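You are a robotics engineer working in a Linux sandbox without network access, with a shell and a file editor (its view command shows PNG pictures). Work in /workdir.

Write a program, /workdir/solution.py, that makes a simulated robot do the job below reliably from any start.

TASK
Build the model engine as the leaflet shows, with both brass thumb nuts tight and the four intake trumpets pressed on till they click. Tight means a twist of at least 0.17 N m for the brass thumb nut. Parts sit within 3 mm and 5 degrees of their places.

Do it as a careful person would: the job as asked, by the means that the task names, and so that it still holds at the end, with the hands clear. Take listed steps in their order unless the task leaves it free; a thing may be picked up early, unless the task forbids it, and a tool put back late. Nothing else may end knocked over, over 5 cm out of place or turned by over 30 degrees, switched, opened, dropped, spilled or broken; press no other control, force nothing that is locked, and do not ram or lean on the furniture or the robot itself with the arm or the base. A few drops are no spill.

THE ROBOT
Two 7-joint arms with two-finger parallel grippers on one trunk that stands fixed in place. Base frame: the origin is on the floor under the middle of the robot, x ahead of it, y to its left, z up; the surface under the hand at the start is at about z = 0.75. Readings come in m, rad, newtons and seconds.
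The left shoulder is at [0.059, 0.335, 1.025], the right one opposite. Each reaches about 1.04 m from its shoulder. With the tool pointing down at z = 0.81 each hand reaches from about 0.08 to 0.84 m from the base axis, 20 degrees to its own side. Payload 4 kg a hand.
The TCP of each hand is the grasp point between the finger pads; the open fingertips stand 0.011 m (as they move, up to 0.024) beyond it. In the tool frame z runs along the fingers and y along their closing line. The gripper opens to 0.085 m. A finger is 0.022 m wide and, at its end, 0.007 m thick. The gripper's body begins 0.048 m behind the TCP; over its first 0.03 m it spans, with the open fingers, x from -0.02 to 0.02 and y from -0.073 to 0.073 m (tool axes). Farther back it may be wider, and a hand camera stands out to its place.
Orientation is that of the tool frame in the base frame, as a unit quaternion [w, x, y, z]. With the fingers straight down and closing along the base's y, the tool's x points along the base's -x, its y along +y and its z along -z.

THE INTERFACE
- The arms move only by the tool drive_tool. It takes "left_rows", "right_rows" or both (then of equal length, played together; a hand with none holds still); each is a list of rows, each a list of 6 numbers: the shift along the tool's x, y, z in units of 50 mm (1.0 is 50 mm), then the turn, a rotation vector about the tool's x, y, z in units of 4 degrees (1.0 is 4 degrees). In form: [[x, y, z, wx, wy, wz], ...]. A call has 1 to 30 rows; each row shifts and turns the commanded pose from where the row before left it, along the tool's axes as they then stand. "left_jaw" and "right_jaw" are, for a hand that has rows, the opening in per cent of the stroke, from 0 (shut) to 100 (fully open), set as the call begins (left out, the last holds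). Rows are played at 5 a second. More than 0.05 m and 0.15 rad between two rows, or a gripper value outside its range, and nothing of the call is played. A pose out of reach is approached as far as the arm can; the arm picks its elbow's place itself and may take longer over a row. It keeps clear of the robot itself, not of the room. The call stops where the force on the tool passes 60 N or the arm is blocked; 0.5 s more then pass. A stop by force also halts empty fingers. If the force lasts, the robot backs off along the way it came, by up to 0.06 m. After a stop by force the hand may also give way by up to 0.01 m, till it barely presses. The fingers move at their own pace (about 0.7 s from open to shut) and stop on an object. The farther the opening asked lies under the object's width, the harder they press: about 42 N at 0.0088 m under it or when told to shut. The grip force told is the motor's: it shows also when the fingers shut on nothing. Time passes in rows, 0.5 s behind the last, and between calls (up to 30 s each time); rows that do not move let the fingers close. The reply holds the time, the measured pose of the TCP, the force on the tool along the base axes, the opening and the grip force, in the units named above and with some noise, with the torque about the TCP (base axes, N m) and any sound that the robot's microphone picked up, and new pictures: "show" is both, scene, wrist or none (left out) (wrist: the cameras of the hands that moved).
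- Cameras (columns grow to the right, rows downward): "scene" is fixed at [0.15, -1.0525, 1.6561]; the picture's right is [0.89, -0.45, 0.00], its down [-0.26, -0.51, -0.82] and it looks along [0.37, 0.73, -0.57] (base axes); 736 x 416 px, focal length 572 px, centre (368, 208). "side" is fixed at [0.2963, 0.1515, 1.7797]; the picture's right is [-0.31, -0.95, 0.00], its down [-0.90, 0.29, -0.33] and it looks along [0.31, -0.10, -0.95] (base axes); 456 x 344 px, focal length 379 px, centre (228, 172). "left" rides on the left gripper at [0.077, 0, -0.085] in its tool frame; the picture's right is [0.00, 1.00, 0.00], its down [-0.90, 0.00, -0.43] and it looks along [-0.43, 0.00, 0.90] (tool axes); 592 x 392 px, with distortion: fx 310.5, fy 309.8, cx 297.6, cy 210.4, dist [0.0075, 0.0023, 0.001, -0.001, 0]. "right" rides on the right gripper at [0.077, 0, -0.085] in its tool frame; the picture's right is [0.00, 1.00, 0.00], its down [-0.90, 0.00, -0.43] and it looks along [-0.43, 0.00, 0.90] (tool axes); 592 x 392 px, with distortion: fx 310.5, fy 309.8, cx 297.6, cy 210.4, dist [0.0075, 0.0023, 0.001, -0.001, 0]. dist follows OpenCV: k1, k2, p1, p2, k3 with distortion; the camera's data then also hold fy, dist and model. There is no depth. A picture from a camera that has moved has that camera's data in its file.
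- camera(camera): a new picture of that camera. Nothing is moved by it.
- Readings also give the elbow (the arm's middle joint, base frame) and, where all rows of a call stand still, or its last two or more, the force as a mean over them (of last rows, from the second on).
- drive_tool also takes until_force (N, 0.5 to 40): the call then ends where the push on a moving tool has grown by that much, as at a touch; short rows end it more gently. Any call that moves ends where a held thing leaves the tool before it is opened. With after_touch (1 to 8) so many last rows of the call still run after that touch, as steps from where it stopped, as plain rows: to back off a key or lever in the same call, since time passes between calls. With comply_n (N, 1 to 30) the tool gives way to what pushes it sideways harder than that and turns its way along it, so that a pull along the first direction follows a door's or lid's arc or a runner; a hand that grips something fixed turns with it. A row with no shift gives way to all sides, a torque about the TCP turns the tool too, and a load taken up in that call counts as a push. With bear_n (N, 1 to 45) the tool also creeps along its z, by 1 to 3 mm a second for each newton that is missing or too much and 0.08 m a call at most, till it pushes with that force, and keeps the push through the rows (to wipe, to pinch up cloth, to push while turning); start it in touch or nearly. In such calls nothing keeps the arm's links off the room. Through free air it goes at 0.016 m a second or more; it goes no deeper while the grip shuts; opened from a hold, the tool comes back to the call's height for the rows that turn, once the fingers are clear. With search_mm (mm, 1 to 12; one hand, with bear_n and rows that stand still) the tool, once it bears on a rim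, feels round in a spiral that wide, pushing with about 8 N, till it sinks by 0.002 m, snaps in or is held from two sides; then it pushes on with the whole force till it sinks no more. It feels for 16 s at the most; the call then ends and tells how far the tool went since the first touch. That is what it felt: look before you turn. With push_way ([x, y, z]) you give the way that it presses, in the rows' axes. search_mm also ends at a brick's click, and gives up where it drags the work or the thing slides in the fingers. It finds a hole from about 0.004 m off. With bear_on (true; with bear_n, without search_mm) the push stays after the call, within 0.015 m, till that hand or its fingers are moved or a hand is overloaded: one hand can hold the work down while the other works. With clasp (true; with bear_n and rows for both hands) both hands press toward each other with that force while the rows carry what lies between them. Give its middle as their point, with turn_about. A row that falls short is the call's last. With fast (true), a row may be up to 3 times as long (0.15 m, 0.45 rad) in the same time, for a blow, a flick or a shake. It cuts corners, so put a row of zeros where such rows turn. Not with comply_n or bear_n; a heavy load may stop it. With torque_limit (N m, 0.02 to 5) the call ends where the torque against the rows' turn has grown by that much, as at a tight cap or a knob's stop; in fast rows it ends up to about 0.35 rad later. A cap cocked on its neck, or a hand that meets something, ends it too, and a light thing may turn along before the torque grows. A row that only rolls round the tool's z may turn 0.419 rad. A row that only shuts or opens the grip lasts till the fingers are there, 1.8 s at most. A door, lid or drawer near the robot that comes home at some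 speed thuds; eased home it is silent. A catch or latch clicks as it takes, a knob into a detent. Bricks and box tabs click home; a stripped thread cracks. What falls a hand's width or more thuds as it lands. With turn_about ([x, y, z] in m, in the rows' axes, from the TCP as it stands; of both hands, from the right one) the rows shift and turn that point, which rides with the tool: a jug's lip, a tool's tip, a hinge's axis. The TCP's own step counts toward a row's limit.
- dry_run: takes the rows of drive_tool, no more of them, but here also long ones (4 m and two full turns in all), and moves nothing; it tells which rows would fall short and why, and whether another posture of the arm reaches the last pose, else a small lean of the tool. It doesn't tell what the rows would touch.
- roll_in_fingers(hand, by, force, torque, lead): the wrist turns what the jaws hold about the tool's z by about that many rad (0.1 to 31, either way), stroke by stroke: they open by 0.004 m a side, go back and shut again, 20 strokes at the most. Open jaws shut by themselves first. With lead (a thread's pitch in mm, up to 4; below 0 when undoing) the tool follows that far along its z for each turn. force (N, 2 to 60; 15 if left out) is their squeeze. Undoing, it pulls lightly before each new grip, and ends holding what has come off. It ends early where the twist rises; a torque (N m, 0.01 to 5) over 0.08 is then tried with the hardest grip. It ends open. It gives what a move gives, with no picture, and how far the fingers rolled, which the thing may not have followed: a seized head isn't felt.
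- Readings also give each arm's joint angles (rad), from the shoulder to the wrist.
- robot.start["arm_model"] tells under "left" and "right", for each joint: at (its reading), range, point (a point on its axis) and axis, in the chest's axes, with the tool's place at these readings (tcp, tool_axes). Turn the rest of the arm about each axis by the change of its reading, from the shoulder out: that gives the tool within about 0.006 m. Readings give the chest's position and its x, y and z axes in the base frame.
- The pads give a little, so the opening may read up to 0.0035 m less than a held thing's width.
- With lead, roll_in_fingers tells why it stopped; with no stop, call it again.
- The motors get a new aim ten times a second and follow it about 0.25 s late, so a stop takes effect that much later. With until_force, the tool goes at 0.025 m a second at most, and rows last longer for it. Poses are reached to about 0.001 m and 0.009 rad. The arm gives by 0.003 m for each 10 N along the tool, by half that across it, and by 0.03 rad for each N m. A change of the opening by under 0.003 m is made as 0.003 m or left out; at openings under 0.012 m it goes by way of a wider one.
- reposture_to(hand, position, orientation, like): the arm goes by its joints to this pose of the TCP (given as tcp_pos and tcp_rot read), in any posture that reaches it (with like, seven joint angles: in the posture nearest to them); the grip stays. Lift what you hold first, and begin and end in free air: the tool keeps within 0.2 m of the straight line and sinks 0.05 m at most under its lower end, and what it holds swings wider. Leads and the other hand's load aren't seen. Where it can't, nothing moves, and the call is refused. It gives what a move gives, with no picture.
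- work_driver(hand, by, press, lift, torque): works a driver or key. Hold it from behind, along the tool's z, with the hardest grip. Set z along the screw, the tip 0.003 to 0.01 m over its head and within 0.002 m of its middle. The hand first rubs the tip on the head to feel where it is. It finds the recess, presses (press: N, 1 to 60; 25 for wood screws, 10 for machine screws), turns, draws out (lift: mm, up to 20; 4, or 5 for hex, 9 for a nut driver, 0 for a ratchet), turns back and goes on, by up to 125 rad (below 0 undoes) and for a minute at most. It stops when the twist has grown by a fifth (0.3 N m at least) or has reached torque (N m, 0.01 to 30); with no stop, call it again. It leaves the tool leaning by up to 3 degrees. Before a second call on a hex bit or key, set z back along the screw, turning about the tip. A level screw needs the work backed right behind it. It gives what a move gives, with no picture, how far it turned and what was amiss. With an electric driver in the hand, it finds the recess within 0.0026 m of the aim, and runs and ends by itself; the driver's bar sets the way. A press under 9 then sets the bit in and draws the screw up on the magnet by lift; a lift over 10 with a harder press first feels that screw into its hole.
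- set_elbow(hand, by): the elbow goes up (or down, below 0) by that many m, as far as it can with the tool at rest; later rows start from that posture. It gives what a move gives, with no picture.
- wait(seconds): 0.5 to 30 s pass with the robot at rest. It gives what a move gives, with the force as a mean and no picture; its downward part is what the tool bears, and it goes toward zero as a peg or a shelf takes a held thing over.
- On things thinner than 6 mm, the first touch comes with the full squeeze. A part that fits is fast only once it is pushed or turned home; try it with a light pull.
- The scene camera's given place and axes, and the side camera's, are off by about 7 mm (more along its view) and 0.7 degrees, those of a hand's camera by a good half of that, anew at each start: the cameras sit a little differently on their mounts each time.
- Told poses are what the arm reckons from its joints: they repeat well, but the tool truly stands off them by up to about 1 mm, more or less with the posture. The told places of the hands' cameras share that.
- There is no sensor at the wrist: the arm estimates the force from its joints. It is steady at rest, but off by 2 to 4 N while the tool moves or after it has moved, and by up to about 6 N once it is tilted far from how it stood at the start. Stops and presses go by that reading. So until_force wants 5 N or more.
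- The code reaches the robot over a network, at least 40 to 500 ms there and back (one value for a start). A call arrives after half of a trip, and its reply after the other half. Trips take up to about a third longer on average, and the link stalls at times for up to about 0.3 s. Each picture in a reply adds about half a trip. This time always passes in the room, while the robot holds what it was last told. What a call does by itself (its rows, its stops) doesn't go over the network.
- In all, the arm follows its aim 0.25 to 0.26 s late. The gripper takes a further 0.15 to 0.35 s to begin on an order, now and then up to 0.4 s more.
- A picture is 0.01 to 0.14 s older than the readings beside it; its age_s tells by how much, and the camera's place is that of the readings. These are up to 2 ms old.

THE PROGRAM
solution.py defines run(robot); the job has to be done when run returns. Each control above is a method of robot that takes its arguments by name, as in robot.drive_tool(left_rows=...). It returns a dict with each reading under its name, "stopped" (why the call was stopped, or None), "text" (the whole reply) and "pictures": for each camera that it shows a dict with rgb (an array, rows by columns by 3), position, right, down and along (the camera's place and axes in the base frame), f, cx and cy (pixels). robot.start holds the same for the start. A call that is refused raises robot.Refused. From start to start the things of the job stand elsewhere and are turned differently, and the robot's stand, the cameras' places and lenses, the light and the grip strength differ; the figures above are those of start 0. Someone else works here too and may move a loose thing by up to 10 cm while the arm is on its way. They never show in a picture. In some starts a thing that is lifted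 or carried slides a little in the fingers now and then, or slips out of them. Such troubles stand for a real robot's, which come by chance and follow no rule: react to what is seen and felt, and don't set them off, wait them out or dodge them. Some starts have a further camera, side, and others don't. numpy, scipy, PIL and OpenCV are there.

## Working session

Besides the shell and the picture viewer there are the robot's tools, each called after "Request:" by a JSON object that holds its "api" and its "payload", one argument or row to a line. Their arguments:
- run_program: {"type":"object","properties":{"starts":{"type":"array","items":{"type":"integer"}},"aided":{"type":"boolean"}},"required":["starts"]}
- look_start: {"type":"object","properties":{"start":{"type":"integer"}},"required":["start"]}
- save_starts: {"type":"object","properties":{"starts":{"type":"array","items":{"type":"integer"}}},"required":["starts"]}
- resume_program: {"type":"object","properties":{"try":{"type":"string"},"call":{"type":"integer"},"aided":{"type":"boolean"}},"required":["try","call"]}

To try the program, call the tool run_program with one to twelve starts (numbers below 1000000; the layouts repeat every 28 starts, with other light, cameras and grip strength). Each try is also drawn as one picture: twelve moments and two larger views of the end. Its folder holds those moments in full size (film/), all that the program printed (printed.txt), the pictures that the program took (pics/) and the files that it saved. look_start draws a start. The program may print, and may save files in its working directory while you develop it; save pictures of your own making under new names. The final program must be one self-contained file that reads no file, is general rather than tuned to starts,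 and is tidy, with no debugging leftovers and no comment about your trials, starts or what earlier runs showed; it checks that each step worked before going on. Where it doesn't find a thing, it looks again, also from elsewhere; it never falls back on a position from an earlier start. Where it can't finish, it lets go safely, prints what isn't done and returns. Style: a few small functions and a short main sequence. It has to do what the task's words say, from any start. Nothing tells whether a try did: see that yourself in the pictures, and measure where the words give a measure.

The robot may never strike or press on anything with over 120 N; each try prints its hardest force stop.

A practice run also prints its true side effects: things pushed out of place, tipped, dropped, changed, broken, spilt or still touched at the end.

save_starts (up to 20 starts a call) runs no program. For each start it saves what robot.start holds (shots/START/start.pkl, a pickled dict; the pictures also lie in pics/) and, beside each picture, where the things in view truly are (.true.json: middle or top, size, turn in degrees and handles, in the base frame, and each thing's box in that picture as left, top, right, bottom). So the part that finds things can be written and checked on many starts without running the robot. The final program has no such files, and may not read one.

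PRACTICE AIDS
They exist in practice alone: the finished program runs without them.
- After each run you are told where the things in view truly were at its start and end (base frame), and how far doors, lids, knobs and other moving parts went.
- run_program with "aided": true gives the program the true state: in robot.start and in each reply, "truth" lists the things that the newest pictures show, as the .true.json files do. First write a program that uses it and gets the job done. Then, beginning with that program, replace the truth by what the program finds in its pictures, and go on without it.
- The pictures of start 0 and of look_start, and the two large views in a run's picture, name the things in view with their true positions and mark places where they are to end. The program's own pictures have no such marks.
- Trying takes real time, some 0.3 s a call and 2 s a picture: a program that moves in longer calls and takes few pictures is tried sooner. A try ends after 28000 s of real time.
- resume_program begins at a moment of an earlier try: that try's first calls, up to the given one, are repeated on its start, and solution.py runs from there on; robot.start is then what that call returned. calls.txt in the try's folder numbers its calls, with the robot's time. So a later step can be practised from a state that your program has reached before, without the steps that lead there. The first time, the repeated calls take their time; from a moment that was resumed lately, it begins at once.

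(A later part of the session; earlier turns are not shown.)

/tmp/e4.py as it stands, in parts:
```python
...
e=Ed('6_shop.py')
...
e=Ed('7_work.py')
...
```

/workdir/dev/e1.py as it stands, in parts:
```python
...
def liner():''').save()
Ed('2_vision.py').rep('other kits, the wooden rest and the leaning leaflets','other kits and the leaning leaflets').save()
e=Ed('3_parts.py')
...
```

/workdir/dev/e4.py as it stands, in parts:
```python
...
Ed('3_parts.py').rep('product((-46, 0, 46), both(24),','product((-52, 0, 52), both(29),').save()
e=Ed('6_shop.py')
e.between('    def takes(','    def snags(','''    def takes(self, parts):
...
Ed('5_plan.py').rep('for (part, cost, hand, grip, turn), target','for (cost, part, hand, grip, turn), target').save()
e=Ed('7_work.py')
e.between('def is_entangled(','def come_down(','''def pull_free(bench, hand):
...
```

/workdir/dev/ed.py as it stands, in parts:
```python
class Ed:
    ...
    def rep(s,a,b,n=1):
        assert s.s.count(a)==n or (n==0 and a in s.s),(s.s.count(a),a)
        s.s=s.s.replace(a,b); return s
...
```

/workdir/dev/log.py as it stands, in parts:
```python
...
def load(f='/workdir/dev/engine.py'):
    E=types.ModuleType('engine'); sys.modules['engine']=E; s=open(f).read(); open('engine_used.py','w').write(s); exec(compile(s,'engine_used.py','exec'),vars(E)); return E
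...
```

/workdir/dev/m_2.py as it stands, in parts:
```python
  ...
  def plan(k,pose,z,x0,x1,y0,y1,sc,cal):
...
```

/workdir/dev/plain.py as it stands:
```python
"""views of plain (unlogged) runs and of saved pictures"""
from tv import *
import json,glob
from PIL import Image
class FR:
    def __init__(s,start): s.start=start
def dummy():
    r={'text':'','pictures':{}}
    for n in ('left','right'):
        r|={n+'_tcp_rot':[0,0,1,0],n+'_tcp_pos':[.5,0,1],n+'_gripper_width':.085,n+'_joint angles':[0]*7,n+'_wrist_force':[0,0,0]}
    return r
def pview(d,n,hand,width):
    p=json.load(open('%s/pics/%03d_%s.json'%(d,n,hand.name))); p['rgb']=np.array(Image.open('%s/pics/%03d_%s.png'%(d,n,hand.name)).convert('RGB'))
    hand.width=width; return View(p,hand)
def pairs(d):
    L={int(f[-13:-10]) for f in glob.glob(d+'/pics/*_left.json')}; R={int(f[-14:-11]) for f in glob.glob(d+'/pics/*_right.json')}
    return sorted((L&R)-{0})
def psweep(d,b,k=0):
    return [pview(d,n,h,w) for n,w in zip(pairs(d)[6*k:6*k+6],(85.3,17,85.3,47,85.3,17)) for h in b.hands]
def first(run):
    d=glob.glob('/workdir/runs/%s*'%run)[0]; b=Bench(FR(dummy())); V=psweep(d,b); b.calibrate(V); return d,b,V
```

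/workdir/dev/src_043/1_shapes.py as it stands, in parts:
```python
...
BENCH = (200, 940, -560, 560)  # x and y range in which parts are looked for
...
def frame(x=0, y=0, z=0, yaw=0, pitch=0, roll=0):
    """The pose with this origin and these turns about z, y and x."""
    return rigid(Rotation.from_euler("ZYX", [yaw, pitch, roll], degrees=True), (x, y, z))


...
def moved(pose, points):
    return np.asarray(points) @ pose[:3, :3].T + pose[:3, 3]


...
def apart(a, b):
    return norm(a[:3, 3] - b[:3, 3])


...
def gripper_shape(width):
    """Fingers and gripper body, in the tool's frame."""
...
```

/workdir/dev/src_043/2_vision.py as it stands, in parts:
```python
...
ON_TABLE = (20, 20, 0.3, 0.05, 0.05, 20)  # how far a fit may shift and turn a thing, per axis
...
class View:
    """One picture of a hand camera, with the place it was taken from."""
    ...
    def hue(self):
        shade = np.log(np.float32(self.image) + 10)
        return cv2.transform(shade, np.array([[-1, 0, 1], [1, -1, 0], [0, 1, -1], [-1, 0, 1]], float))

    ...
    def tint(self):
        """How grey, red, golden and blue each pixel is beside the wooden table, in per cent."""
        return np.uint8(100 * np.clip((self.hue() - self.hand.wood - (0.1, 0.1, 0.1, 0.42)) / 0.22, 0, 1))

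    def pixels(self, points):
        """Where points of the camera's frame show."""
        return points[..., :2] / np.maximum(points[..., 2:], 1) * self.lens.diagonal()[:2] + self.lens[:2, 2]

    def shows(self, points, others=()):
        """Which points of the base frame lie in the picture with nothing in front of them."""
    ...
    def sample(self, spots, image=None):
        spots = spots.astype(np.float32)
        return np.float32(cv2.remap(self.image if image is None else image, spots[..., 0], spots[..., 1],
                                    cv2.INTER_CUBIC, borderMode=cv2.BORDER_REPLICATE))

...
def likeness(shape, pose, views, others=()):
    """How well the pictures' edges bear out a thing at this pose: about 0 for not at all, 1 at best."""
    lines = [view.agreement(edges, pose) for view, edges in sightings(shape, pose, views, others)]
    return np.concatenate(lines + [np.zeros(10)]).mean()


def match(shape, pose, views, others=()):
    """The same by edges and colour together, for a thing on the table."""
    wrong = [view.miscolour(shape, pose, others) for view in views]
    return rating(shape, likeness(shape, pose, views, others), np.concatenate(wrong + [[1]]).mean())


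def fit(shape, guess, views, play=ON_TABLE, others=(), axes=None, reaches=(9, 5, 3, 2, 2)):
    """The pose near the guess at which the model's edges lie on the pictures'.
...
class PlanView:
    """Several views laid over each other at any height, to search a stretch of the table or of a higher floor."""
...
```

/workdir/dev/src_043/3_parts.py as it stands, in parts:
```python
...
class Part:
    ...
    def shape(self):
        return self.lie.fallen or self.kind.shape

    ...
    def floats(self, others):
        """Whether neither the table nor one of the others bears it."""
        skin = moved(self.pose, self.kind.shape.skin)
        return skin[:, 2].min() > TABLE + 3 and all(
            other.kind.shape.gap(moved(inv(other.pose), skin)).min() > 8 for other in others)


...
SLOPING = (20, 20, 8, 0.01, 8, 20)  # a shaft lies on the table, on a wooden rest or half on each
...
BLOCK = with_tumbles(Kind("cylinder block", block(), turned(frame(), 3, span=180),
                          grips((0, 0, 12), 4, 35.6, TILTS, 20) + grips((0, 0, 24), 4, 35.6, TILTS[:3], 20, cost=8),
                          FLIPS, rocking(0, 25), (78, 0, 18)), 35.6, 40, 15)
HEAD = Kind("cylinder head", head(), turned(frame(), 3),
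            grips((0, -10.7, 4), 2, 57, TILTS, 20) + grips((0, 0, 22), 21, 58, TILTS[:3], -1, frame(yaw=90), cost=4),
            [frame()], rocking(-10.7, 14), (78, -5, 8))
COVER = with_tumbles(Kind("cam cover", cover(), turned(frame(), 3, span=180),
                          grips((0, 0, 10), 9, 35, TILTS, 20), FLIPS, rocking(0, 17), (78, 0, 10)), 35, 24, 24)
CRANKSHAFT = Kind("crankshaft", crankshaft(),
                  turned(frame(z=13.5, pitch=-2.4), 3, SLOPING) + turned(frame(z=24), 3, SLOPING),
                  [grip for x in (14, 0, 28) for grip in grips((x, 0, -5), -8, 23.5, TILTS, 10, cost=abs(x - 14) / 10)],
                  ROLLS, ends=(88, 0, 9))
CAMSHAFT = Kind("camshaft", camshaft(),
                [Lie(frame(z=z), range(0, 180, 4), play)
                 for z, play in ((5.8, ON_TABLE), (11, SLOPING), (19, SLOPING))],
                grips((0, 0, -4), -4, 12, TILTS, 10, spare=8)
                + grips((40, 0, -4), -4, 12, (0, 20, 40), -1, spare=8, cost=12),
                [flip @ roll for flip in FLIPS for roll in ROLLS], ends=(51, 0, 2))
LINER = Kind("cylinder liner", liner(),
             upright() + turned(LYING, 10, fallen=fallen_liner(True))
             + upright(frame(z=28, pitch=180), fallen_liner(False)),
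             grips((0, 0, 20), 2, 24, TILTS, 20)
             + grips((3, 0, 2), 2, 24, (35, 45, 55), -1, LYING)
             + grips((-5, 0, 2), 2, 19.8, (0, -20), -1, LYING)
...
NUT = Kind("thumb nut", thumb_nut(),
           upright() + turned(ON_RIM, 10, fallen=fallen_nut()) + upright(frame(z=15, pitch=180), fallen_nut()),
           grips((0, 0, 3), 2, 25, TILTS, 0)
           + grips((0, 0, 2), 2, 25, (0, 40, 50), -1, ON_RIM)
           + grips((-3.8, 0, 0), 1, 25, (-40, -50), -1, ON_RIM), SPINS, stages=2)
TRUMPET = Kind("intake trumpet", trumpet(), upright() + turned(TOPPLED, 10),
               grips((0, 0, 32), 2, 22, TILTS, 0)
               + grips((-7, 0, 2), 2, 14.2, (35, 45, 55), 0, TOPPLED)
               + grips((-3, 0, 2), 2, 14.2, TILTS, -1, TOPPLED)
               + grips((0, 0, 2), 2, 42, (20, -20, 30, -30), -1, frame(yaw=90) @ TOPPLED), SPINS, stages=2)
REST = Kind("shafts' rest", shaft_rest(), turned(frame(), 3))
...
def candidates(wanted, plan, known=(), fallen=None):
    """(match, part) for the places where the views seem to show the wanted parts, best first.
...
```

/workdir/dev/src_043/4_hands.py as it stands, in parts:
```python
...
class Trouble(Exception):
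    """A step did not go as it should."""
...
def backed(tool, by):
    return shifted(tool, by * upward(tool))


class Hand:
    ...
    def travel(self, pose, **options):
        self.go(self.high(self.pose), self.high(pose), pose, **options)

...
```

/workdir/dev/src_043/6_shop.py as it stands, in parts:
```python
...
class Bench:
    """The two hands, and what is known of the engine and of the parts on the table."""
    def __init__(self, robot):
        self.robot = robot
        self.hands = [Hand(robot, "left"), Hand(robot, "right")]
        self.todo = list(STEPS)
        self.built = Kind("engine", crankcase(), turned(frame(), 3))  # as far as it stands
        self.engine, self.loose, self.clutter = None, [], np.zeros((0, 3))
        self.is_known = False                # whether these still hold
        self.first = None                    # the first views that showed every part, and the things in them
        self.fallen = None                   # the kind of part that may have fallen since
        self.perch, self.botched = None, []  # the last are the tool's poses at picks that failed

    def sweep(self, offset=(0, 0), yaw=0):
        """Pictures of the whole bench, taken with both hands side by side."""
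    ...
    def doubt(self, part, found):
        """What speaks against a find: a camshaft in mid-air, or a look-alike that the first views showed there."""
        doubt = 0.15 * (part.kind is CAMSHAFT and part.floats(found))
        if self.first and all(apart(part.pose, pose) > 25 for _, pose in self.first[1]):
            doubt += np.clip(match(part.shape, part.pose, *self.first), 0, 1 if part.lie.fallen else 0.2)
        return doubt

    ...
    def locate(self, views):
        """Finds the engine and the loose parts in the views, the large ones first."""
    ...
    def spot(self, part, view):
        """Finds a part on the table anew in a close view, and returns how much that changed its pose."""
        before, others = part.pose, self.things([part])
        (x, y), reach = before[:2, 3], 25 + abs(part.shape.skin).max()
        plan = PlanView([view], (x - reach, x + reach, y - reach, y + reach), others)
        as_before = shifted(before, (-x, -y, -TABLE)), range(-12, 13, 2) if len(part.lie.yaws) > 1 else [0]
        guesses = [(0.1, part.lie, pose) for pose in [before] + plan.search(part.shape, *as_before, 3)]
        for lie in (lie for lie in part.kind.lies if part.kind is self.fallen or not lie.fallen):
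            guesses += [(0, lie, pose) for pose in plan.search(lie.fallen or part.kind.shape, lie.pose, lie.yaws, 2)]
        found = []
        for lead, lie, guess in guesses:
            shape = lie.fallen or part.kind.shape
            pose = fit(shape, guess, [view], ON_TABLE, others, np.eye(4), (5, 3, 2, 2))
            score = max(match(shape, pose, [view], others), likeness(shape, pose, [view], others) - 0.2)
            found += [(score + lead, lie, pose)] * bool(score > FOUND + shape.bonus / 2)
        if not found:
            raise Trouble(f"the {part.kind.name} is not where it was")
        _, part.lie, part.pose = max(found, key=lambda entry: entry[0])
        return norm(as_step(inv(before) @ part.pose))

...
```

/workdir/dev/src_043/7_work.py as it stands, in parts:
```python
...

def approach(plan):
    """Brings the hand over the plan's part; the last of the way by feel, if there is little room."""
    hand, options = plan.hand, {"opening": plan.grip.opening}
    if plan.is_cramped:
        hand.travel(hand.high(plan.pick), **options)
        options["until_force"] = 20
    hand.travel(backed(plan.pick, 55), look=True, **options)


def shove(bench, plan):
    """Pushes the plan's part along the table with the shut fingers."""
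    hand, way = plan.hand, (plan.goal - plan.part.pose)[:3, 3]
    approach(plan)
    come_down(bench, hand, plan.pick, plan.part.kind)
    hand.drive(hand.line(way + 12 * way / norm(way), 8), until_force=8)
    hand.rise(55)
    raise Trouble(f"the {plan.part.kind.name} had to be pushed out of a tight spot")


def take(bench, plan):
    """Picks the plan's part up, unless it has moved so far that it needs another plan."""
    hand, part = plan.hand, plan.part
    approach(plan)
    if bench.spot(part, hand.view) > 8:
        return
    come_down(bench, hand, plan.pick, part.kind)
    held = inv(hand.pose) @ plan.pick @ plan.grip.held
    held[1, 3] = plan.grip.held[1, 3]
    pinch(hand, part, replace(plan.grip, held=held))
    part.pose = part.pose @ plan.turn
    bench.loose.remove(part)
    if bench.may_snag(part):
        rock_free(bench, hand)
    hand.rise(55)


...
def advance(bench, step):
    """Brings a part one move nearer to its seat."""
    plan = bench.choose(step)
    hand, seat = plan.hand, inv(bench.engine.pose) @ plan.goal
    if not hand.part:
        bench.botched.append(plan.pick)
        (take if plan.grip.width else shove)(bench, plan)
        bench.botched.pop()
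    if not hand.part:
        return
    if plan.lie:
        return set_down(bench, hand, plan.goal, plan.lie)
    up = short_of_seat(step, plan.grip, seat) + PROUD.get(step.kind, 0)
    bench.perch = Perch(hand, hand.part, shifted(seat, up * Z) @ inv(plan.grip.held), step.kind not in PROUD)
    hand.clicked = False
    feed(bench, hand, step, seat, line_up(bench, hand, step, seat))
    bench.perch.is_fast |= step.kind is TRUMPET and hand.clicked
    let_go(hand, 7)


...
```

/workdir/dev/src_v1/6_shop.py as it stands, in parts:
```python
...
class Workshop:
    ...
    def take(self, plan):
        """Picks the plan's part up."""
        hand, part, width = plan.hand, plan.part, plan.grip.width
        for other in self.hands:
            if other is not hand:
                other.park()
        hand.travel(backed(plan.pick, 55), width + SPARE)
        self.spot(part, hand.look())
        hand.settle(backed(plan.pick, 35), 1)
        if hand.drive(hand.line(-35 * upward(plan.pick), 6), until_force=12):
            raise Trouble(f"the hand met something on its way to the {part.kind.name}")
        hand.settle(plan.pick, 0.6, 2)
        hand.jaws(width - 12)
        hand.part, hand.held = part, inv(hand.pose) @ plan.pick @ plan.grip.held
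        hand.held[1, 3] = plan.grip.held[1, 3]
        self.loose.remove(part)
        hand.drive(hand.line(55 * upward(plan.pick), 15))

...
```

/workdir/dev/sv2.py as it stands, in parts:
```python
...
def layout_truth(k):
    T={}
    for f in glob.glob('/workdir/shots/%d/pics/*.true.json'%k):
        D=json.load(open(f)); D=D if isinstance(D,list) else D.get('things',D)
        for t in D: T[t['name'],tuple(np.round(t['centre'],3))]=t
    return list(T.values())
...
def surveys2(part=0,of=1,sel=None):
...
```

View /workdir/view/a.png

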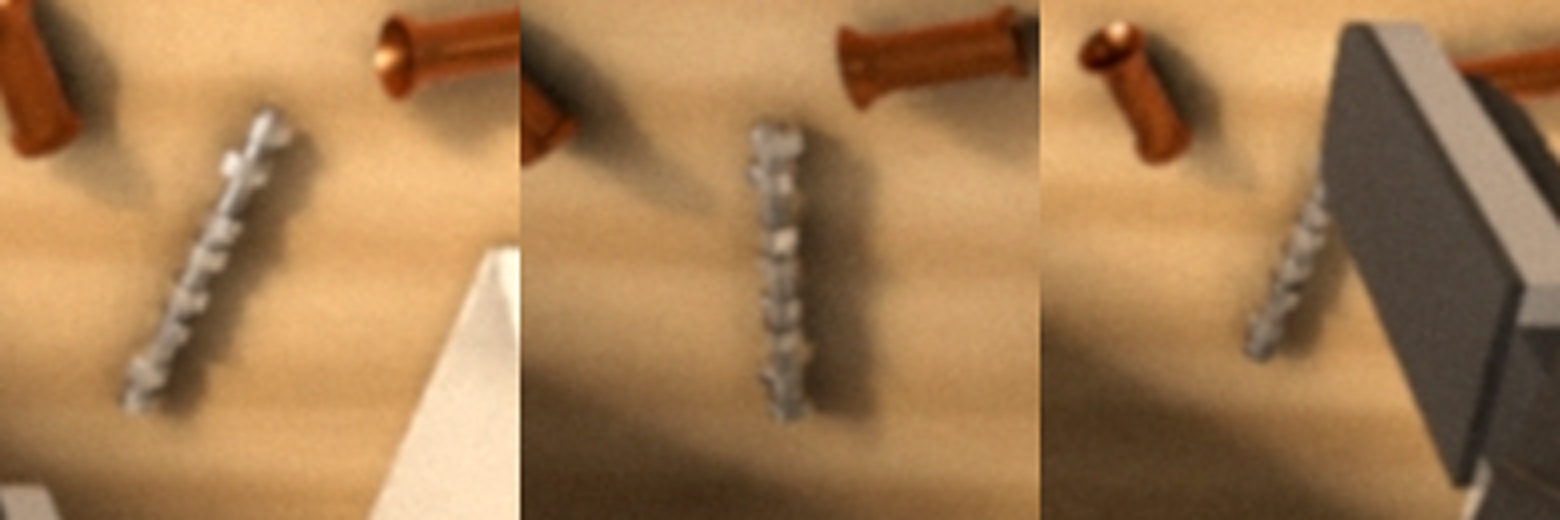

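```bash
cd /workdir/dev; cat > sv3.py <<'E'
"""all first surveys (logged and plain), cached as arrays"""
from sv2 import *
import plain
def pack():
    def save(k,b,V):
        pickle.dump(dict(mounts={h.name:(h.mount,h.wood) for h in b.hands},views=[(v.hand.name,v.width,v.lens,v.image,v.tool) for v in V],
            things=[(p.kind.name,p.pose) for p in [b.engine]+b.loose]),open('cache/v3_%d.pkl'%k,'wb'))
    part=int(sys.argv[1])
    for k,b,V,T in surveys2(part,2): save(k,b,V); print(k,end=' ',flush=True)
    for d in sorted(glob.glob('/workdir/runs/04[3-9]_start*'))[part::2]:
        k=int(d.split('start')[1])
        if os.path.exists('cache/v3_%d.pkl'%k): continue
        _,b,V=plain.first(os.path.basename(d)); b.locate(V); save(k,b,V); print(k,end=' ',flush=True)
def surveys3(part=0,of=1,sel=None):
    for k in sorted(int(f[9:-4]) for f in glob.glob('cache/v3_*.pkl'))[part::of]:
        if sel and k not in sel: continue
        D=pickle.load(open('cache/v3_%d.pkl'%k,'rb')); b=Bench(plain.FR(plain.dummy())); H={h.name:h for h in b.hands}; V=[]
        for n,(m,w) in D['mounts'].items(): H[n].mount,H[n].wood=m,w
        for n,w,lens,im,tool in D['views']:
            v=View.__new__(View); v.hand,v.width,v.lens,v.image,v.tool=H[n],w,lens,im,tool; v.blockers=[(gripper_shape(round(w-2)),tool)]; V.append(v)
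        K={k.name:k for k in (b.built,BLOCK,COVER,HEAD,CRANKSHAFT,CAMSHAFT,TRUMPET,LINER,NUT,REST)}
        parts=[Part(K[n],K[n].lies[0],p) for n,p in D['things']]; b.engine,b.loose=parts[0],parts[1:]
        yield k,b,V,layout_truth(k%28)
if __name__=='__main__': pack()
E
(python sv3.py 0 > p0.txt 2>&1 &) ; time python sv3.py 1; sleep 20; cat p0.txt; ls cache/v3_* | wc -l; df -h /workdir | tail -1
```

```text
29 31 33 35 37 39 41 43 45 47 49 51 53 55 62 73 75 77 81 83 102 108 111 113 116 118 127 136 146 155 171 683169 816745 893491 28 30 32 34 36 38 40 42 44 46 48 50 52 54 59 72 74 76 80 82 100 104 110 112 114 117 126 129 143 154 164 168850 740718 846104 68
/dev/vda        252G  9.3G   72G  12% /
real	4m12.823s
user	4m8.348s
sys	0m2.659s
```

```bash
cd /workdir/dev; cat > t_c10.py <<'E'
from sv3 import *
def truecam(b,V,T,others):
    t=[t for t in T if t['name']=='camshaft']
    if not t: return None
    t=t[0]; g=frame(*np.array(t['centre'])*1000,t['yaw'])
    return fit(CAMSHAFT.shape,g,V,SLOPING if g[2,3]>758 else ON_TABLE,others,frame(yaw=t['yaw']),(5,3,2,2)),g
if __name__=='__main__':
  for k,b,V,T in surveys3():
    others=[(p.kind.shape,p.pose) for p in [b.engine]+b.loose if p.kind not in (CAMSHAFT,TRUMPET,LINER,NUT)]
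    r=truecam(b,V,T,others)
    if r is None: print(k,'no truth'); continue
    pose,g=r; pr=CAMSHAFT.shape.probes; A=[];S=[];L=[]
    for v in V:
        pts=moved(pose,pr[:,:3]); seen=v.shows(pts,others)
        if seen.sum()<5: continue
        h=(v.hue()-v.hand.wood)[...,0].astype(np.float32); loc=(np.float32(cv2.medianBlur(np.uint8(np.clip(h*100+128,0,255)),45))-128)/100
        px=v.pixels(moved(inv(v.camera),pts))[None]; x=v.sample(px,h)[0]; l=v.sample(px,loc)[0]
        A+=list(x[seen&(pr[:,4]==1)]); S+=list(x[seen&(pr[:,4]==0)]); L+=list(l[seen&(pr[:,4]==1)])
    found=[p for p in b.loose if p.kind is CAMSHAFT]
    print(k,k%28,'z %.0f'%g[2,3],'wood %.2f'%b.hands[0].wood[0],'axis %.2f side %.2f local %.2f | a-l %.2f'%(np.median(A),np.median(S),np.median(L),np.median(A)-np.median(L)),'match %.2f like %.2f'%(match(CAMSHAFT.shape,pose,V,others),likeness(CAMSHAFT.shape,pose,V,others)),'OK' if found and apart(found[0].pose,g)<8 else 'MISS',flush=True)
E
time python t_c10.py
```

```text
28 0 z 757 wood -0.58 axis 0.34 side -0.03 local -0.04 | a-l 0.38 match 0.68 like 0.10 OK
29 1 z 757 wood -0.50 axis 0.30 side -0.02 local -0.03 | a-l 0.33 match 0.66 like 0.08 OK
30 2 z 769 wood -0.58 axis 0.35 side -0.24 local -0.18 | a-l 0.53 match 0.87 like 0.23 OK
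31 3 z 757 wood -0.53 axis 0.27 side -0.09 local -0.05 | a-l 0.31 match 0.67 like 0.18 OK
32 4 z 757 wood -0.55 axis 0.27 side -0.08 local -0.09 | a-l 0.36 match 0.57 like 0.16 OK
33 5 z 757 wood -0.49 axis 0.30 side -0.03 local -0.02 | a-l 0.32 match 0.77 like 0.20 OK
34 6 z 757 wood -0.53 axis 0.32 side -0.08 local -0.07 | a-l 0.39 match 0.75 like 0.19 OK
35 7 z 757 wood -0.52 axis 0.35 side -0.04 local -0.05 | a-l 0.40 match 0.85 like 0.18 OK
36 8 z 759 wood -0.62 axis 0.35 side -0.05 local -0.04 | a-l 0.39 match 0.74 like 0.14 OK
37 9 z 757 wood -0.63 axis 0.35 side -0.05 local -0.06 | a-l 0.41 match 0.80 like 0.13 OK
38 10 z 757 wood -0.57 axis 0.26 side -0.05 local -0.06 | a-l 0.32 match 0.62 like 0.13 OK
39 11 z 757 wood -0.48 axis 0.34 side -0.05 local -0.05 | a-l 0.39 match 0.79 like 0.14 OK
40 12 z 757 wood -0.56 axis 0.26 side -0.08 local -0.07 | a-l 0.33 match 0.65 like 0.15 OK
41 13 z 757 wood -0.53 axis 0.32 side -0.06 local -0.03 | a-l 0.35 match 0.70 like 0.13 OK
42 14 z 757 wood -0.45 axis 0.27 side -0.05 local -0.08 | a-l 0.35 match 0.70 like 0.17 OK
43 15 z 757 wood -0.42 axis 0.31 side -0.06 local -0.04 | a-l 0.35 match 0.80 like 0.18 OK
44 16 z 757 wood -0.52 axis 0.33 side -0.01 local -0.03 | a-l 0.36 match 0.71 like 0.10 OK
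45 17 z 763 wood -0.47 axis 0.36 side -0.11 local -0.05 | a-l 0.41 match 0.81 like 0.15 OK
46 18 z 757 wood -0.44 axis 0.34 side -0.03 local -0.03 | a-l 0.37 match 0.88 like 0.21 OK
47 19 z 769 wood -0.53 axis 0.29 side -0.23 local -0.20 | a-l 0.49 match 0.73 like 0.18 OK
48 20 z 756 wood -0.57 axis 0.34 side -0.07 local -0.04 | a-l 0.38 match 0.83 like 0.16 OK
49 21 z 757 wood -0.48 axis 0.26 side -0.07 local -0.05 | a-l 0.31 match 0.56 like 0.22 OK
50 22 z 757 wood -0.48 axis 0.32 side -0.05 local -0.04 | a-l 0.36 match 0.81 like 0.16 OK
51 23 z 769 wood -0.45 axis 0.34 side -0.27 local -0.22 | a-l 0.56 match 0.91 like 0.25 OK
52 24 z 757 wood -0.51 axis 0.29 side -0.06 local -0.04 | a-l 0.33 match 0.69 like 0.15 OK
53 25 z 769 wood -0.56 axis 0.33 side -0.22 local -0.21 | a-l 0.54 match 0.76 like 0.17 OK
54 26 z 769 wood -0.44 axis 0.25 side -0.22 local -0.20 | a-l 0.45 match 0.61 like 0.19 OK
55 27 z 756 wood -0.62 axis 0.30 side -0.06 local -0.11 | a-l 0.41 match 0.76 like 0.14 OK
59 3 z 757 wood -0.44 axis 0.31 side -0.05 local -0.04 | a-l 0.35 match 0.75 like 0.14 OK
62 6 z 757 wood -0.49 axis 0.26 side -0.04 local -0.01 | a-l 0.27 match 0.66 like 0.24 OK
72 16 z 757 wood -0.53 axis 0.32 side -0.02 local -0.03 | a-l 0.35 match 0.70 like 0.12 OK
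73 17 z 763 wood -0.49 axis 0.31 side -0.12 local -0.07 | a-l 0.38 match 0.76 like 0.16 OK
74 18 z 757 wood -0.46 axis 0.26 side -0.04 local -0.04 | a-l 0.30 match 0.67 like 0.19 OK
75 19 z 769 wood -0.45 axis 0.25 side -0.23 local -0.21 | a-l 0.46 match 0.60 like 0.19 OK
76 20 z 756 wood -0.50 axis 0.24 side -0.15 local -0.11 | a-l 0.35 match 0.59 like 0.15 OK
77 21 z 757 wood -0.44 axis 0.24 side -0.10 local -0.04 | a-l 0.28 match 0.56 like 0.18 OK
80 24 z 757 wood -0.55 axis 0.30 side -0.05 local -0.03 | a-l 0.33 match 0.73 like 0.15 OK
81 25 z 769 wood -0.52 axis 0.35 side -0.16 local -0.13 | a-l 0.48 match 0.82 like 0.21 OK
82 26 z 769 wood -0.49 axis 0.30 side -0.23 local -0.19 | a-l 0.49 match 0.82 like 0.24 OK
83 27 z 756 wood -0.49 axis 0.30 side -0.06 local -0.12 | a-l 0.42 match 0.75 like 0.14 OK
100 16 z 757 wood -0.45 axis 0.29 side -0.02 local -0.02 | a-l 0.31 match 0.62 like 0.13 OK
102 18 z 757 wood -0.59 axis 0.31 side -0.05 local -0.04 | a-l 0.35 match 0.78 like 0.21 OK
104 20 z 756 wood -0.52 axis 0.32 side -0.09 local -0.06 | a-l 0.38 match 0.81 like 0.18 OK
108 24 z 757 wood -0.62 axis 0.32 side -0.05 local -0.04 | a-l 0.37 match 0.74 like 0.12 OK
110 26 z 769 wood -0.52 axis 0.29 side -0.25 local -0.21 | a-l 0.50 match 0.79 like 0.25 OK
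111 27 z 756 wood -0.48 axis 0.29 side -0.06 local -0.11 | a-l 0.40 match 0.72 like 0.14 OK
112 0 z 757 wood -0.49 axis 0.34 side -0.03 local -0.04 | a-l 0.38 match 0.65 like 0.09 OK
113 1 z 757 wood -0.63 axis 0.33 side -0.01 local -0.01 | a-l 0.34 match 0.74 like 0.13 OK
114 2 z 769 wood -0.61 axis 0.28 side -0.26 local -0.22 | a-l 0.50 match 0.75 like 0.22 OK
116 4 z 757 wood -0.52 axis 0.29 side -0.04 local -0.05 | a-l 0.34 match 0.65 like 0.13 OK
117 5 z 757 wood -0.52 axis 0.34 side -0.01 local -0.00 | a-l 0.34 match 0.90 like 0.22 OK
118 6 z 757 wood -0.45 axis 0.24 side -0.04 local -0.05 | a-l 0.29 match 0.48 like 0.11 OK
126 14 z 757 wood -0.53 axis 0.35 side -0.04 local -0.05 | a-l 0.40 match 0.82 like 0.15 OK
127 15 z 757 wood -0.60 axis 0.34 side -0.06 local -0.04 | a-l 0.38 match 0.83 like 0.21 OK
129 17 z 763 wood -0.48 axis 0.27 side -0.18 local -0.12 | a-l 0.39 match 0.70 like 0.17 OK
136 24 z 757 wood -0.48 axis 0.28 side -0.08 local -0.05 | a-l 0.33 match 0.67 like 0.13 OK
143 3 z 757 wood -0.58 axis 0.33 side -0.05 local -0.04 | a-l 0.37 match 0.82 like 0.18 OK
146 6 z 757 wood -0.54 axis 0.30 side -0.06 local -0.06 | a-l 0.36 match 0.85 like 0.25 OK
154 14 z 757 wood -0.50 axis 0.35 side -0.06 local -0.07 | a-l 0.42 match 0.84 like 0.17 OK
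155 15 z 757 wood -0.52 axis 0.30 side -0.08 local -0.07 | a-l 0.36 match 0.70 like 0.17 OK
164 24 z 757 wood -0.50 axis 0.29 side -0.06 local -0.05 | a-l 0.33 match 0.66 like 0.11 OK
171 3 z 757 wood -0.57 axis 0.36 side -0.03 local -0.03 | a-l 0.39 match 0.85 like 0.17 OK
168850 10 z 757 wood -0.47 axis 0.12 side -0.16 local -0.15 | a-l 0.27 match 0.31 like 0.16 MISS
683169 25 z 769 wood -0.52 axis 0.34 side -0.18 local -0.15 | a-l 0.49 match 0.81 like 0.22 OK
740718 6 z 757 wood -0.44 axis 0.27 side -0.01 local 0.02 | a-l 0.26 match 0.68 like 0.19 OK
816745 13 z 757 wood -0.49 axis 0.31 side -0.03 local -0.01 | a-l 0.32 match 0.72 like 0.13 OK
846104 0 z 757 wood -0.40 axis 0.30 side -0.04 local -0.04 | a-l 0.34 match 0.66 like 0.11 OK
893491 11 z 757 wood -0.52 axis 0.33 side -0.06 local -0.07 | a-l 0.40 match 0.76 like 0.13 OK
real	0m24.717s
user	0m24.026s
sys	0m0.590s
```

```bash
cd /workdir/dev; cat > t_c11.py <<'E'
from t_c10 import *
def mk(mode):
    def tint(self):
        hue=self.hue()-self.hand.wood
        if mode!='now':
            loc=(np.float32(cv2.medianBlur(np.uint8(np.clip(hue[...,0]*100+128,0,255)),45))-128)/100
            hue[...,0]-=np.clip(loc,-0.15,0) if mode=='min' else np.clip(loc,-0.15,1)
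        return np.uint8(100*np.clip((hue-(0.1,0.1,0.1,0.42))/0.22,0,1))
    return tint
for k,b,V,T in surveys3(int(sys.argv[1]),2):
    others=[(p.kind.shape,p.pose) for p in [b.engine]+b.loose if p.kind not in (CAMSHAFT,TRUMPET,LINER,NUT)]
    pose,g=truecam(b,V,T,others); line='%d(%d)'%(k,k%28)
    for mode in ('now','min','loc'):
        for v in V: v.__dict__['tint']=mk(mode)(v)
        P=PlanView(V,BENCH,others); C=candidates({CAMSHAFT:1},P)
        bad=max([(s,p) for s,p in C if apart(p.pose,g)>60],key=lambda e:e[0],default=(0,None))
        line+='  %s %.2f/%.2f'%(mode,max([s for s,p in C if apart(p.pose,g)<8]+[0]),bad[0])+(' %4.0f %4.0f'%tuple(bad[1].pose[:2,3]) if bad[1] else '')
    print(line,flush=True)
E
(python t_c11.py 0 > p0.txt 2>&1 &) ; time timeout 560 python t_c11.py 1 > p1.txt; cat p0.txt p1.txt
```

```text
28(0)  now 0.69/0.38  791 -504  min 0.72/0.41  616 -453  loc 0.69/0.33  796 -505
30(2)  now 0.86/0.35  797 -405  min 0.89/0.36  619 -354  loc 0.88/0.42  620 -409
32(4)  now 0.57/0.40  557 -468  min 0.69/0.40  557 -468  loc 0.69/0.42  620 -411
34(6)  now 0.80/0.40  653  376  min 0.87/0.39  653  376  loc 0.87/0.29  573  451
36(8)  now 0.77/0.37  508 -514  min 0.79/0.37  508 -514  loc 0.79/0.31  583  452
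38(10)  now 0.64/0.37  652  392  min 0.75/0.35  510 -514  loc 0.75/0.31  778 -100
40(12)  now 0.65/0.37  796 -406  min 0.80/0.37  796 -406  loc 0.78/0.38  796 -406
42(14)  now 0.74/0.39  654  375  min 0.86/0.41  654  375  loc 0.86/0.39  654  375
44(16)  now 0.73/0.40  654  376  min 0.73/0.40  654  376  loc 0.72/0.37  654  376
46(18)  now 0.88/0.37  653  375  min 0.90/0.37  653  375  loc 0.88/0.38  653  375
48(20)  now 0.83/0.39  613 -452  min 0.83/0.34  798 -508  loc 0.82/0.41  613 -508
50(22)  now 0.82/0.39  793 -505  min 0.85/0.40  793 -505  loc 0.85/0.41  839  509
52(24)  now 0.69/0.45  574  497  min 0.73/0.44  574  497  loc 0.72/0.33  583  500
54(26)  now 0.61/0.42  619 -457  min 0.80/0.43  619 -457  loc 0.81/0.43  619 -457
59(3)  now 0.76/0.42  574  497  min 0.80/0.41  574  498  loc 0.78/0.35  652  425
72(16)  now 0.71/0.39  654  375  min 0.72/0.40  654  375  loc 0.69/0.38  654  375
74(18)  now 0.67/0.38  511 -514  min 0.75/0.36  558 -469  loc 0.71/0.46  618 -410
76(20)  now 0.59/0.38  617 -454  min 0.79/0.38  666  274  loc 0.79/0.40  843  509
80(24)  now 0.73/0.42  576  500  min 0.78/0.38  653  425  loc 0.76/0.37  653  425
82(26)  now 0.82/0.38  793 -504  min 0.90/0.39  793 -504  loc 0.89/0.42  617 -511
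100(16)  now 0.62/0.40  653  374  min 0.65/0.42  652  375  loc 0.63/0.43  618 -411
104(20)  now 0.81/0.34  565  498  min 0.84/0.40  793 -504  loc 0.84/0.40  618 -507
110(26)  now 0.79/0.38  797 -509  min 0.92/0.38  797 -509  loc 0.91/0.36  797 -508
112(0)  now 0.70/0.36  573  347  min 0.71/0.35  613 -453  loc 0.69/0.42  842  509
114(2)  now 0.76/0.35  510 -514  min 0.89/0.36  618 -354  loc 0.89/0.39  512 -517
117(5)  now 0.90/0.39  615 -453  min 0.91/0.40  616 -452  loc 0.88/0.49  616 -509
126(14)  now 0.84/0.37  652  376  min 0.86/0.35  556 -469  loc 0.86/0.29  556 -469
129(17)  now 0.70/0.38  623  447  min 0.82/0.33  623  447  loc 0.81/0.37  705  376
143(3)  now 0.82/0.41  575  497  min 0.84/0.41  575  498  loc 0.83/0.34  654  426
154(14)  now 0.87/0.37  556 -466  min 0.91/0.38  556 -466  loc 0.91/0.33  581  448
164(24)  now 0.65/0.37  574  498  min 0.69/0.36  654  424  loc 0.68/0.33  571  496
168850(10)  now 0.00/0.37  513 -521  min 0.63/0.37  513 -521  loc 0.63/0.38  513 -518
740718(6)  now 0.69/0.40  890  514  min 0.77/0.40  890  514  loc 0.73/0.34  616 -356
846104(0)  now 0.65/0.36  573  347  min 0.68/0.36  617 -456  loc 0.67/0.46  613 -508
29(1)  now 0.65/0.37  650  474  min 0.73/0.38  650  474  loc 0.62/0.38  650  474
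31(3)  now 0.69/0.42  574  496  min 0.78/0.43  574  495  loc 0.76/0.34  653  425
33(5)  now 0.77/0.37  574  347  min 0.81/0.36  574  347  loc 0.77/0.41  620 -512
35(7)  now 0.85/0.38  646  489  min 0.88/0.38  645  470  loc 0.87/0.37  649  472
37(9)  now 0.82/0.45  576  496  min 0.86/0.40  655  426  loc 0.86/0.33  572  495
39(11)  now 0.79/0.41  655  475  min 0.83/0.42  655  475  loc 0.80/0.38  647  471
41(13)  now 0.60/0.36  573  347  min 0.68/0.43  614 -452  loc 0.66/0.42  840  509
43(15)  now 0.80/0.38  654  376  min 0.86/0.38  654  376  loc 0.85/0.44  589 -450
45(17)  now 0.81/0.38  702  376  min 0.83/0.38  702  376  loc 0.81/0.38  702  376
47(19)  now 0.73/0.37  582  448  min 0.85/0.38  653  375  loc 0.84/0.33  552 -473
49(21)  now 0.55/0.37  572  347  min 0.68/0.40  793 -505  loc 0.67/0.40  832  511
51(23)  now 0.90/0.40  574  497  min 0.96/0.40  574  496  loc 0.96/0.30  796 -356
53(25)  now 0.76/0.40  617 -454  min 0.80/0.41  617 -454  loc 0.82/0.41  617 -454
55(27)  now 0.75/0.38  583  448  min 0.83/0.36  557 -467  loc 0.83/0.33  796 -406
62(6)  now 0.67/0.40  653  376  min 0.81/0.41  653  376  loc 0.81/0.41  653  376
73(17)  now 0.76/0.52  887  515  min 0.82/0.50  890  520  loc 0.81/0.36  705  376
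75(19)  now 0.60/0.38  653  375  min 0.84/0.40  653  375  loc 0.83/0.45  617 -412
77(21)  now 0.55/0.35  651  293  min 0.69/0.40  616 -452  loc 0.66/0.38  833  510
81(25)  now 0.81/0.39  616 -455  min 0.82/0.38  616 -455  loc 0.82/0.41  617 -513
83(27)  now 0.75/0.39  556 -467  min 0.81/0.39  556 -467  loc 0.81/0.33  580  447
102(18)  now 0.79/0.43  653  377  min 0.84/0.42  653  377  loc 0.82/0.32  796 -406
108(24)  now 0.74/0.39  573  495  min 0.77/0.38  653  425  loc 0.76/0.31  571  497
111(27)  now 0.69/0.37  580  448  min 0.80/0.34  547 -468  loc 0.80/0.34  580  448
113(1)  now 0.74/0.36  653  474  min 0.75/0.39  652  474  loc 0.70/0.41  652  474
116(4)  now 0.65/0.43  652  377  min 0.72/0.43  652  377  loc 0.70/0.36  589 -449
118(6)  now 0.50/0.40  653  376  min 0.60/0.41  653  376  loc 0.56/0.44  619 -409
127(15)  now 0.83/0.41  653  376  min 0.88/0.40  653  376  loc 0.87/0.40  618 -410
136(24)  now 0.68/0.39  572  497  min 0.75/0.40  653  425  loc 0.75/0.30  571  496
146(6)  now 0.87/0.38  574  447  min 0.95/0.33  510 -512  loc 0.94/0.37  796 -406
155(15)  now 0.73/0.41  654  376  min 0.82/0.43  654  376  loc 0.82/0.40  654  376
171(3)  now 0.85/0.38  653  425  min 0.86/0.38  653  425  loc 0.85/0.32  653  425
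683169(25)  now 0.81/0.41  617 -455  min 0.83/0.41  617 -455  loc 0.85/0.41  619 -512
816745(13)  now 0.69/0.38  574  348  min 0.72/0.34  793 -504  loc 0.68/0.43  615 -508
893491(11)  now 0.82/0.39  652  475  min 0.87/0.40  651  475  loc 0.85/0.43  651  475
real	6m58.760s
user	6m51.178s
sys	0m1.236s
```

```bash
cd /workdir/dev; cat ed.py; python - <<'E'
from ed import Ed
e=Ed('2_vision.py')
e.rep('''        """How grey, red, golden and blue each pixel is beside the wooden table, in per cent."""
        return np.uint8(100 * np.clip((self.hue() - self.hand.wood - (0.1, 0.1, 0.1, 0.42)) / 0.22, 0, 1))
''','''        """How grey, red, golden and blue each pixel is beside the wooden table, in per cent.
        Where the light is warmer than on the table as a whole, less counts as grey."""
        hue = self.hue() - self.hand.wood
        hue[..., 0] += cv2.medianBlur(np.uint8(np.clip(-100 * hue[..., 0], 0, 15)), 45) / 100
        return np.uint8(100 * np.clip((hue - (0.1, 0.1, 0.1, 0.42)) / 0.22, 0, 1))
''')
e.save()
e=Ed('6_shop.py')
e.rep('''        self.perch, self.botched = None, []  # the last are the tool's poses at picks that failed
''','''        self.perch, self.botched = None, []  # the last are the tool's poses at picks that failed
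        self.ghosts = []                     # finds that a close look did not bear out
''')
e.rep('''        """What speaks against a find: a camshaft in mid-air, or a look-alike that the first views showed there."""
        doubt = 0.15 * (part.kind is CAMSHAFT and part.floats(found))
''','''        """What speaks against a find: a camshaft in mid-air, close looks there in vain,
        or a look-alike that the first views showed there."""
        doubt = 0.15 * (part.kind is CAMSHAFT and part.floats(found))
        doubt += sum(0.12 for ghost in self.ghosts if ghost.kind is part.kind and apart(ghost.pose, part.pose) < 15)
''')
e.rep('''        if not found:
            raise Trouble(f"the {part.kind.name} is not where it was")
''','''        if not found:
            self.ghosts.append(part)
            raise Trouble(f"the {part.kind.name} is not where it was")
''')
e.save()
e=Ed('7_work.py')
e.rep('''def approach(plan):
    """Brings the hand over the plan's part; the last of the way by feel, if there is little room."""
''','''def approach(bench, plan):
    """Brings the hand over the plan's part; the last of the way by feel, if there is little room.
    Returns whether the part still lies there, near enough for the plan to hold."""
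''')
e.rep('''    hand.travel(backed(plan.pick, 55), look=True, **options)
''','''    hand.travel(backed(plan.pick, 55), look=True, **options)
    return bench.spot(plan.part, hand.view) <= 8
''')
e.rep('''(plan.goal - plan.part.pose)[:3, 3]
    approach(plan)
''','''(plan.goal - plan.part.pose)[:3, 3]
''')
e.rep('''    """Picks the plan's part up, unless it has moved so far that it needs another plan."""
    hand, part = plan.hand, plan.part
    approach(plan)
    if bench.spot(part, hand.view) > 8:
        return
''','''    """Picks the plan's part up."""
    hand, part = plan.hand, plan.part
''')
e.rep('''        (take if plan.grip.width else shove)(bench, plan)
''','''        if approach(bench, plan):
            (take if plan.grip.width else shove)(bench, plan)
''')
e.save()
E
python build.py; grep -l "tight spot" ../runs/*/printed.txt; for r in 683169 740718 816745; do cat ../runs/043_start$r/printed.txt; ls ../runs/043_start$r/pics | grep png | tr '\n' ' '; echo; done
```

```text
class Ed:
    def __init__(s,f): s.f=f if '/' in f else '/workdir/dev/src/'+f; s.s=open(s.f).read()
    def rep(s,a,b,n=1):
        assert s.s.count(a)==n or (n==0 and a in s.s),(s.s.count(a),a)
        s.s=s.s.replace(a,b); return s
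    def between(s,a,b,new):
        i=s.s.index(a); j=s.s.index(b,i+1) if b else len(s.s)
        s.s=s.s[:i]+new+s.s[j:]; return s
    def save(s): open(s.f,'w').write(s.s)
../runs/043_start168850/printed.txt
Trouble: the cylinder liner is not where it was
The engine is built.
000_left.png 000_right.png 000_scene.png 000_side.png 003_left.png 003_right.png 004_left.png 004_right.png 006_left.png 006_right.png 007_left.png 007_right.png 008_left.png 008_right.png 010_left.png 010_right.png 016_right.png 023_right.png 026_right.png 030_right.png 033_right.png 042_right.png 046_right.png 050_right.png 052_right.png 059_right.png 063_right.png 071_right.png 074_left.png 080_left.png 084_left.png 092_left.png 094_left.png 100_left.png 104_left.png 111_left.png 113_left.png 118_left.png 118_right.png 119_left.png 119_right.png 121_left.png 121_right.png 122_left.png 122_right.png 123_left.png 123_right.png 124_left.png 124_right.png 128_left.png 128_right.png 129_left.png 129_right.png 130_left.png 130_right.png 131_left.png 131_right.png 132_left.png 132_right.png 133_left.png 133_right.png 137_left.png 143_left.png 148_left.png 150_left.png 155_left.png 159_left.png 162_left.png 165_right.png 171_right.png 174_right.png 180_right.png 182_right.png 187_right.png 192_right.png 200_right.png 203_left.png 209_left.png 212_left.png 220_left.png 224_right.png 231_right.png 235_right.png 244_right.png 257_right.png 261_right.png 266_right.png 271_right.png 274_left.png 283_left.png 286_left.png 294_left.png 306_left.png 309_right.png 314_right.png 318_right.png 320_right.png 325_right.png 329_right.png 338_right.png 348_right.png 350_right.png 355_right.png 359_right.png 361_right.png 365_right.png 370_right.png 378_right.png 388_right.png 390_right.png 395_right.png 400_right.png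 402_right.png 407_right.png 411_right.png 418_right.png 429_right.png 431_right.png 436_right.png 440_right.png 442_right.png 446_right.png 451_right.png 453_right.png 458_right.png 461_right.png 469_right.png 479_right.png 
Trouble: the fingers did not find the cylinder liner
The engine is built.
000_left.png 000_right.png 000_scene.png 000_side.png 003_left.png 003_right.png 004_left.png 004_right.png 006_left.png 006_right.png 007_left.png 007_right.png 008_left.png 008_right.png 010_left.png 010_right.png 014_left.png 019_left.png 024_left.png 028_left.png 031_left.png 038_left.png 042_left.png 052_left.png 055_left.png 062_left.png 066_left.png 075_left.png 083_left.png 086_left.png 095_left.png 095_right.png 097_left.png 097_right.png 098_left.png 098_right.png 099_left.png 099_right.png 100_left.png 100_right.png 102_left.png 102_right.png 106_left.png 112_left.png 115_left.png 123_left.png 125_left.png 132_left.png 136_left.png 143_left.png 145_left.png 151_left.png 153_left.png 158_left.png 161_right.png 168_right.png 171_right.png 180_right.png 182_right.png 191_right.png 195_right.png 203_right.png 207_left.png 212_left.png 215_left.png 222_left.png 224_left.png 229_left.png 233_left.png 239_left.png 250_left.png 253_right.png 257_right.png 260_right.png 264_right.png 276_right.png 279_left.png 284_left.png 288_left.png 290_left.png 295_left.png 300_left.png 307_left.png 318_left.png 320_left.png 325_left.png 330_left.png 332_left.png 337_left.png 339_left.png 346_left.png 355_left.png 359_right.png 367_right.png 371_right.png 373_right.png 378_right.png 383_right.png 385_right.png 391_right.png 394_right.png 398_right.png 408_right.png 410_right.png 414_right.png 418_right.png 421_right.png 426_right.png 430_right.png 432_right.png 437_right.png 440_right.png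 444_right.png 455_right.png 
Trouble: the fingers did not find the camshaft
The engine is built.
000_left.png 000_right.png 000_scene.png 000_side.png 003_left.png 003_right.png 004_left.png 004_right.png 006_left.png 006_right.png 007_left.png 007_right.png 008_left.png 008_right.png 010_left.png 010_right.png 016_right.png 024_right.png 027_right.png 035_right.png 038_right.png 064_left.png 064_right.png 066_left.png 066_right.png 067_left.png 067_right.png 068_left.png 068_right.png 070_left.png 070_right.png 071_left.png 071_right.png 075_right.png 082_right.png 088_right.png 090_right.png 096_right.png 100_right.png 108_right.png 110_right.png 119_right.png 122_right.png 128_right.png 130_right.png 136_right.png 139_right.png 142_right.png 145_right.png 150_right.png 153_right.png 160_right.png 163_left.png 168_left.png 171_left.png 174_left.png 178_right.png 183_right.png 189_right.png 197_right.png 201_right.png 209_right.png 212_right.png 218_right.png 221_left.png 228_left.png 232_left.png 237_left.png 241_right.png 248_right.png 251_right.png 259_right.png 271_right.png 274_right.png 279_right.png 282_right.png 290_right.png 301_right.png 305_right.png 312_right.png 316_right.png 318_right.png 323_right.png 326_right.png 333_right.png 343_right.png 345_right.png 349_right.png 353_right.png 355_right.png 362_right.png 364_right.png 371_right.png 382_right.png 384_right.png 389_right.png 394_right.png 396_right.png 401_right.png 404_right.png 412_right.png 423_right.png 425_right.png 431_right.png 435_right.png 437_right.png 442_right.png 447_right.png 449_right.png 455_right.png 458_right.png 463_right.png 474_right.png 
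```

```bash
cd /workdir/dev; python - <<'E'
import cv2, numpy as np
R='/workdir/runs/043_start%s/pics/%s.png'
L=[('816745','038_right'),('816745','075_right'),('816745','082_right'),('740718','086_left'),('740718','106_left'),('683169','113_left')]
ims=[cv2.imread(R%x) for x in L]
cv2.imwrite('/workdir/view/a.png', np.vstack([np.hstack(ims[:3]), np.hstack(ims[3:])]))
E
sed -n 30,62p ../runs/043_start816745/calls.txt | tr '\n' ';'; grep -l "pushed out\|tight spot" ../runs/*/printed.txt ../runs/*/*.txt 2>/dev/null | sort -u; ls -d ../runs/04[12]*
```

```text
30 98.4 s drive_tool;31 101.4 s drive_tool;32 102.1 s drive_tool;33 103.4 s drive_tool;34 104.4 s drive_tool;35 105.1 s drive_tool;36 105.9 s drive_tool;37 106.8 s drive_tool;38 107.6 s drive_tool;39 108.4 s drive_tool;40 109.7 s drive_tool;41 110.5 s drive_tool;42 111.8 s drive_tool;43 112.6 s drive_tool;44 113.9 s drive_tool;45 114.7 s drive_tool;46 116.0 s drive_tool;47 117.8 s drive_tool;48 118.6 s drive_tool;49 120.7 s drive_tool;50 121.5 s drive_tool;51 124.9 s drive_tool;52 127.7 s drive_tool;53 129.6 s drive_tool;54 131.8 s drive_tool;55 133.9 s drive_tool;56 135.3 s drive_tool;57 168.9 s drive_tool;58 169.0 s dry_run;59 173.4 s drive_tool;60 177.0 s drive_tool;61 177.8 s drive_tool;62 178.5 s drive_tool;../runs/037_start114/log.txt
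../runs/039_start116/log.txt
../runs/042_start171/log.txt
../runs/043_start168850/printed.txt
../runs/041_start126
../runs/041_start127
../runs/041_start129
../runs/041_start136
../runs/041_start143
../runs/041_start146
../runs/042_start154
../runs/042_start155
../runs/042_start164
../runs/042_start171
```

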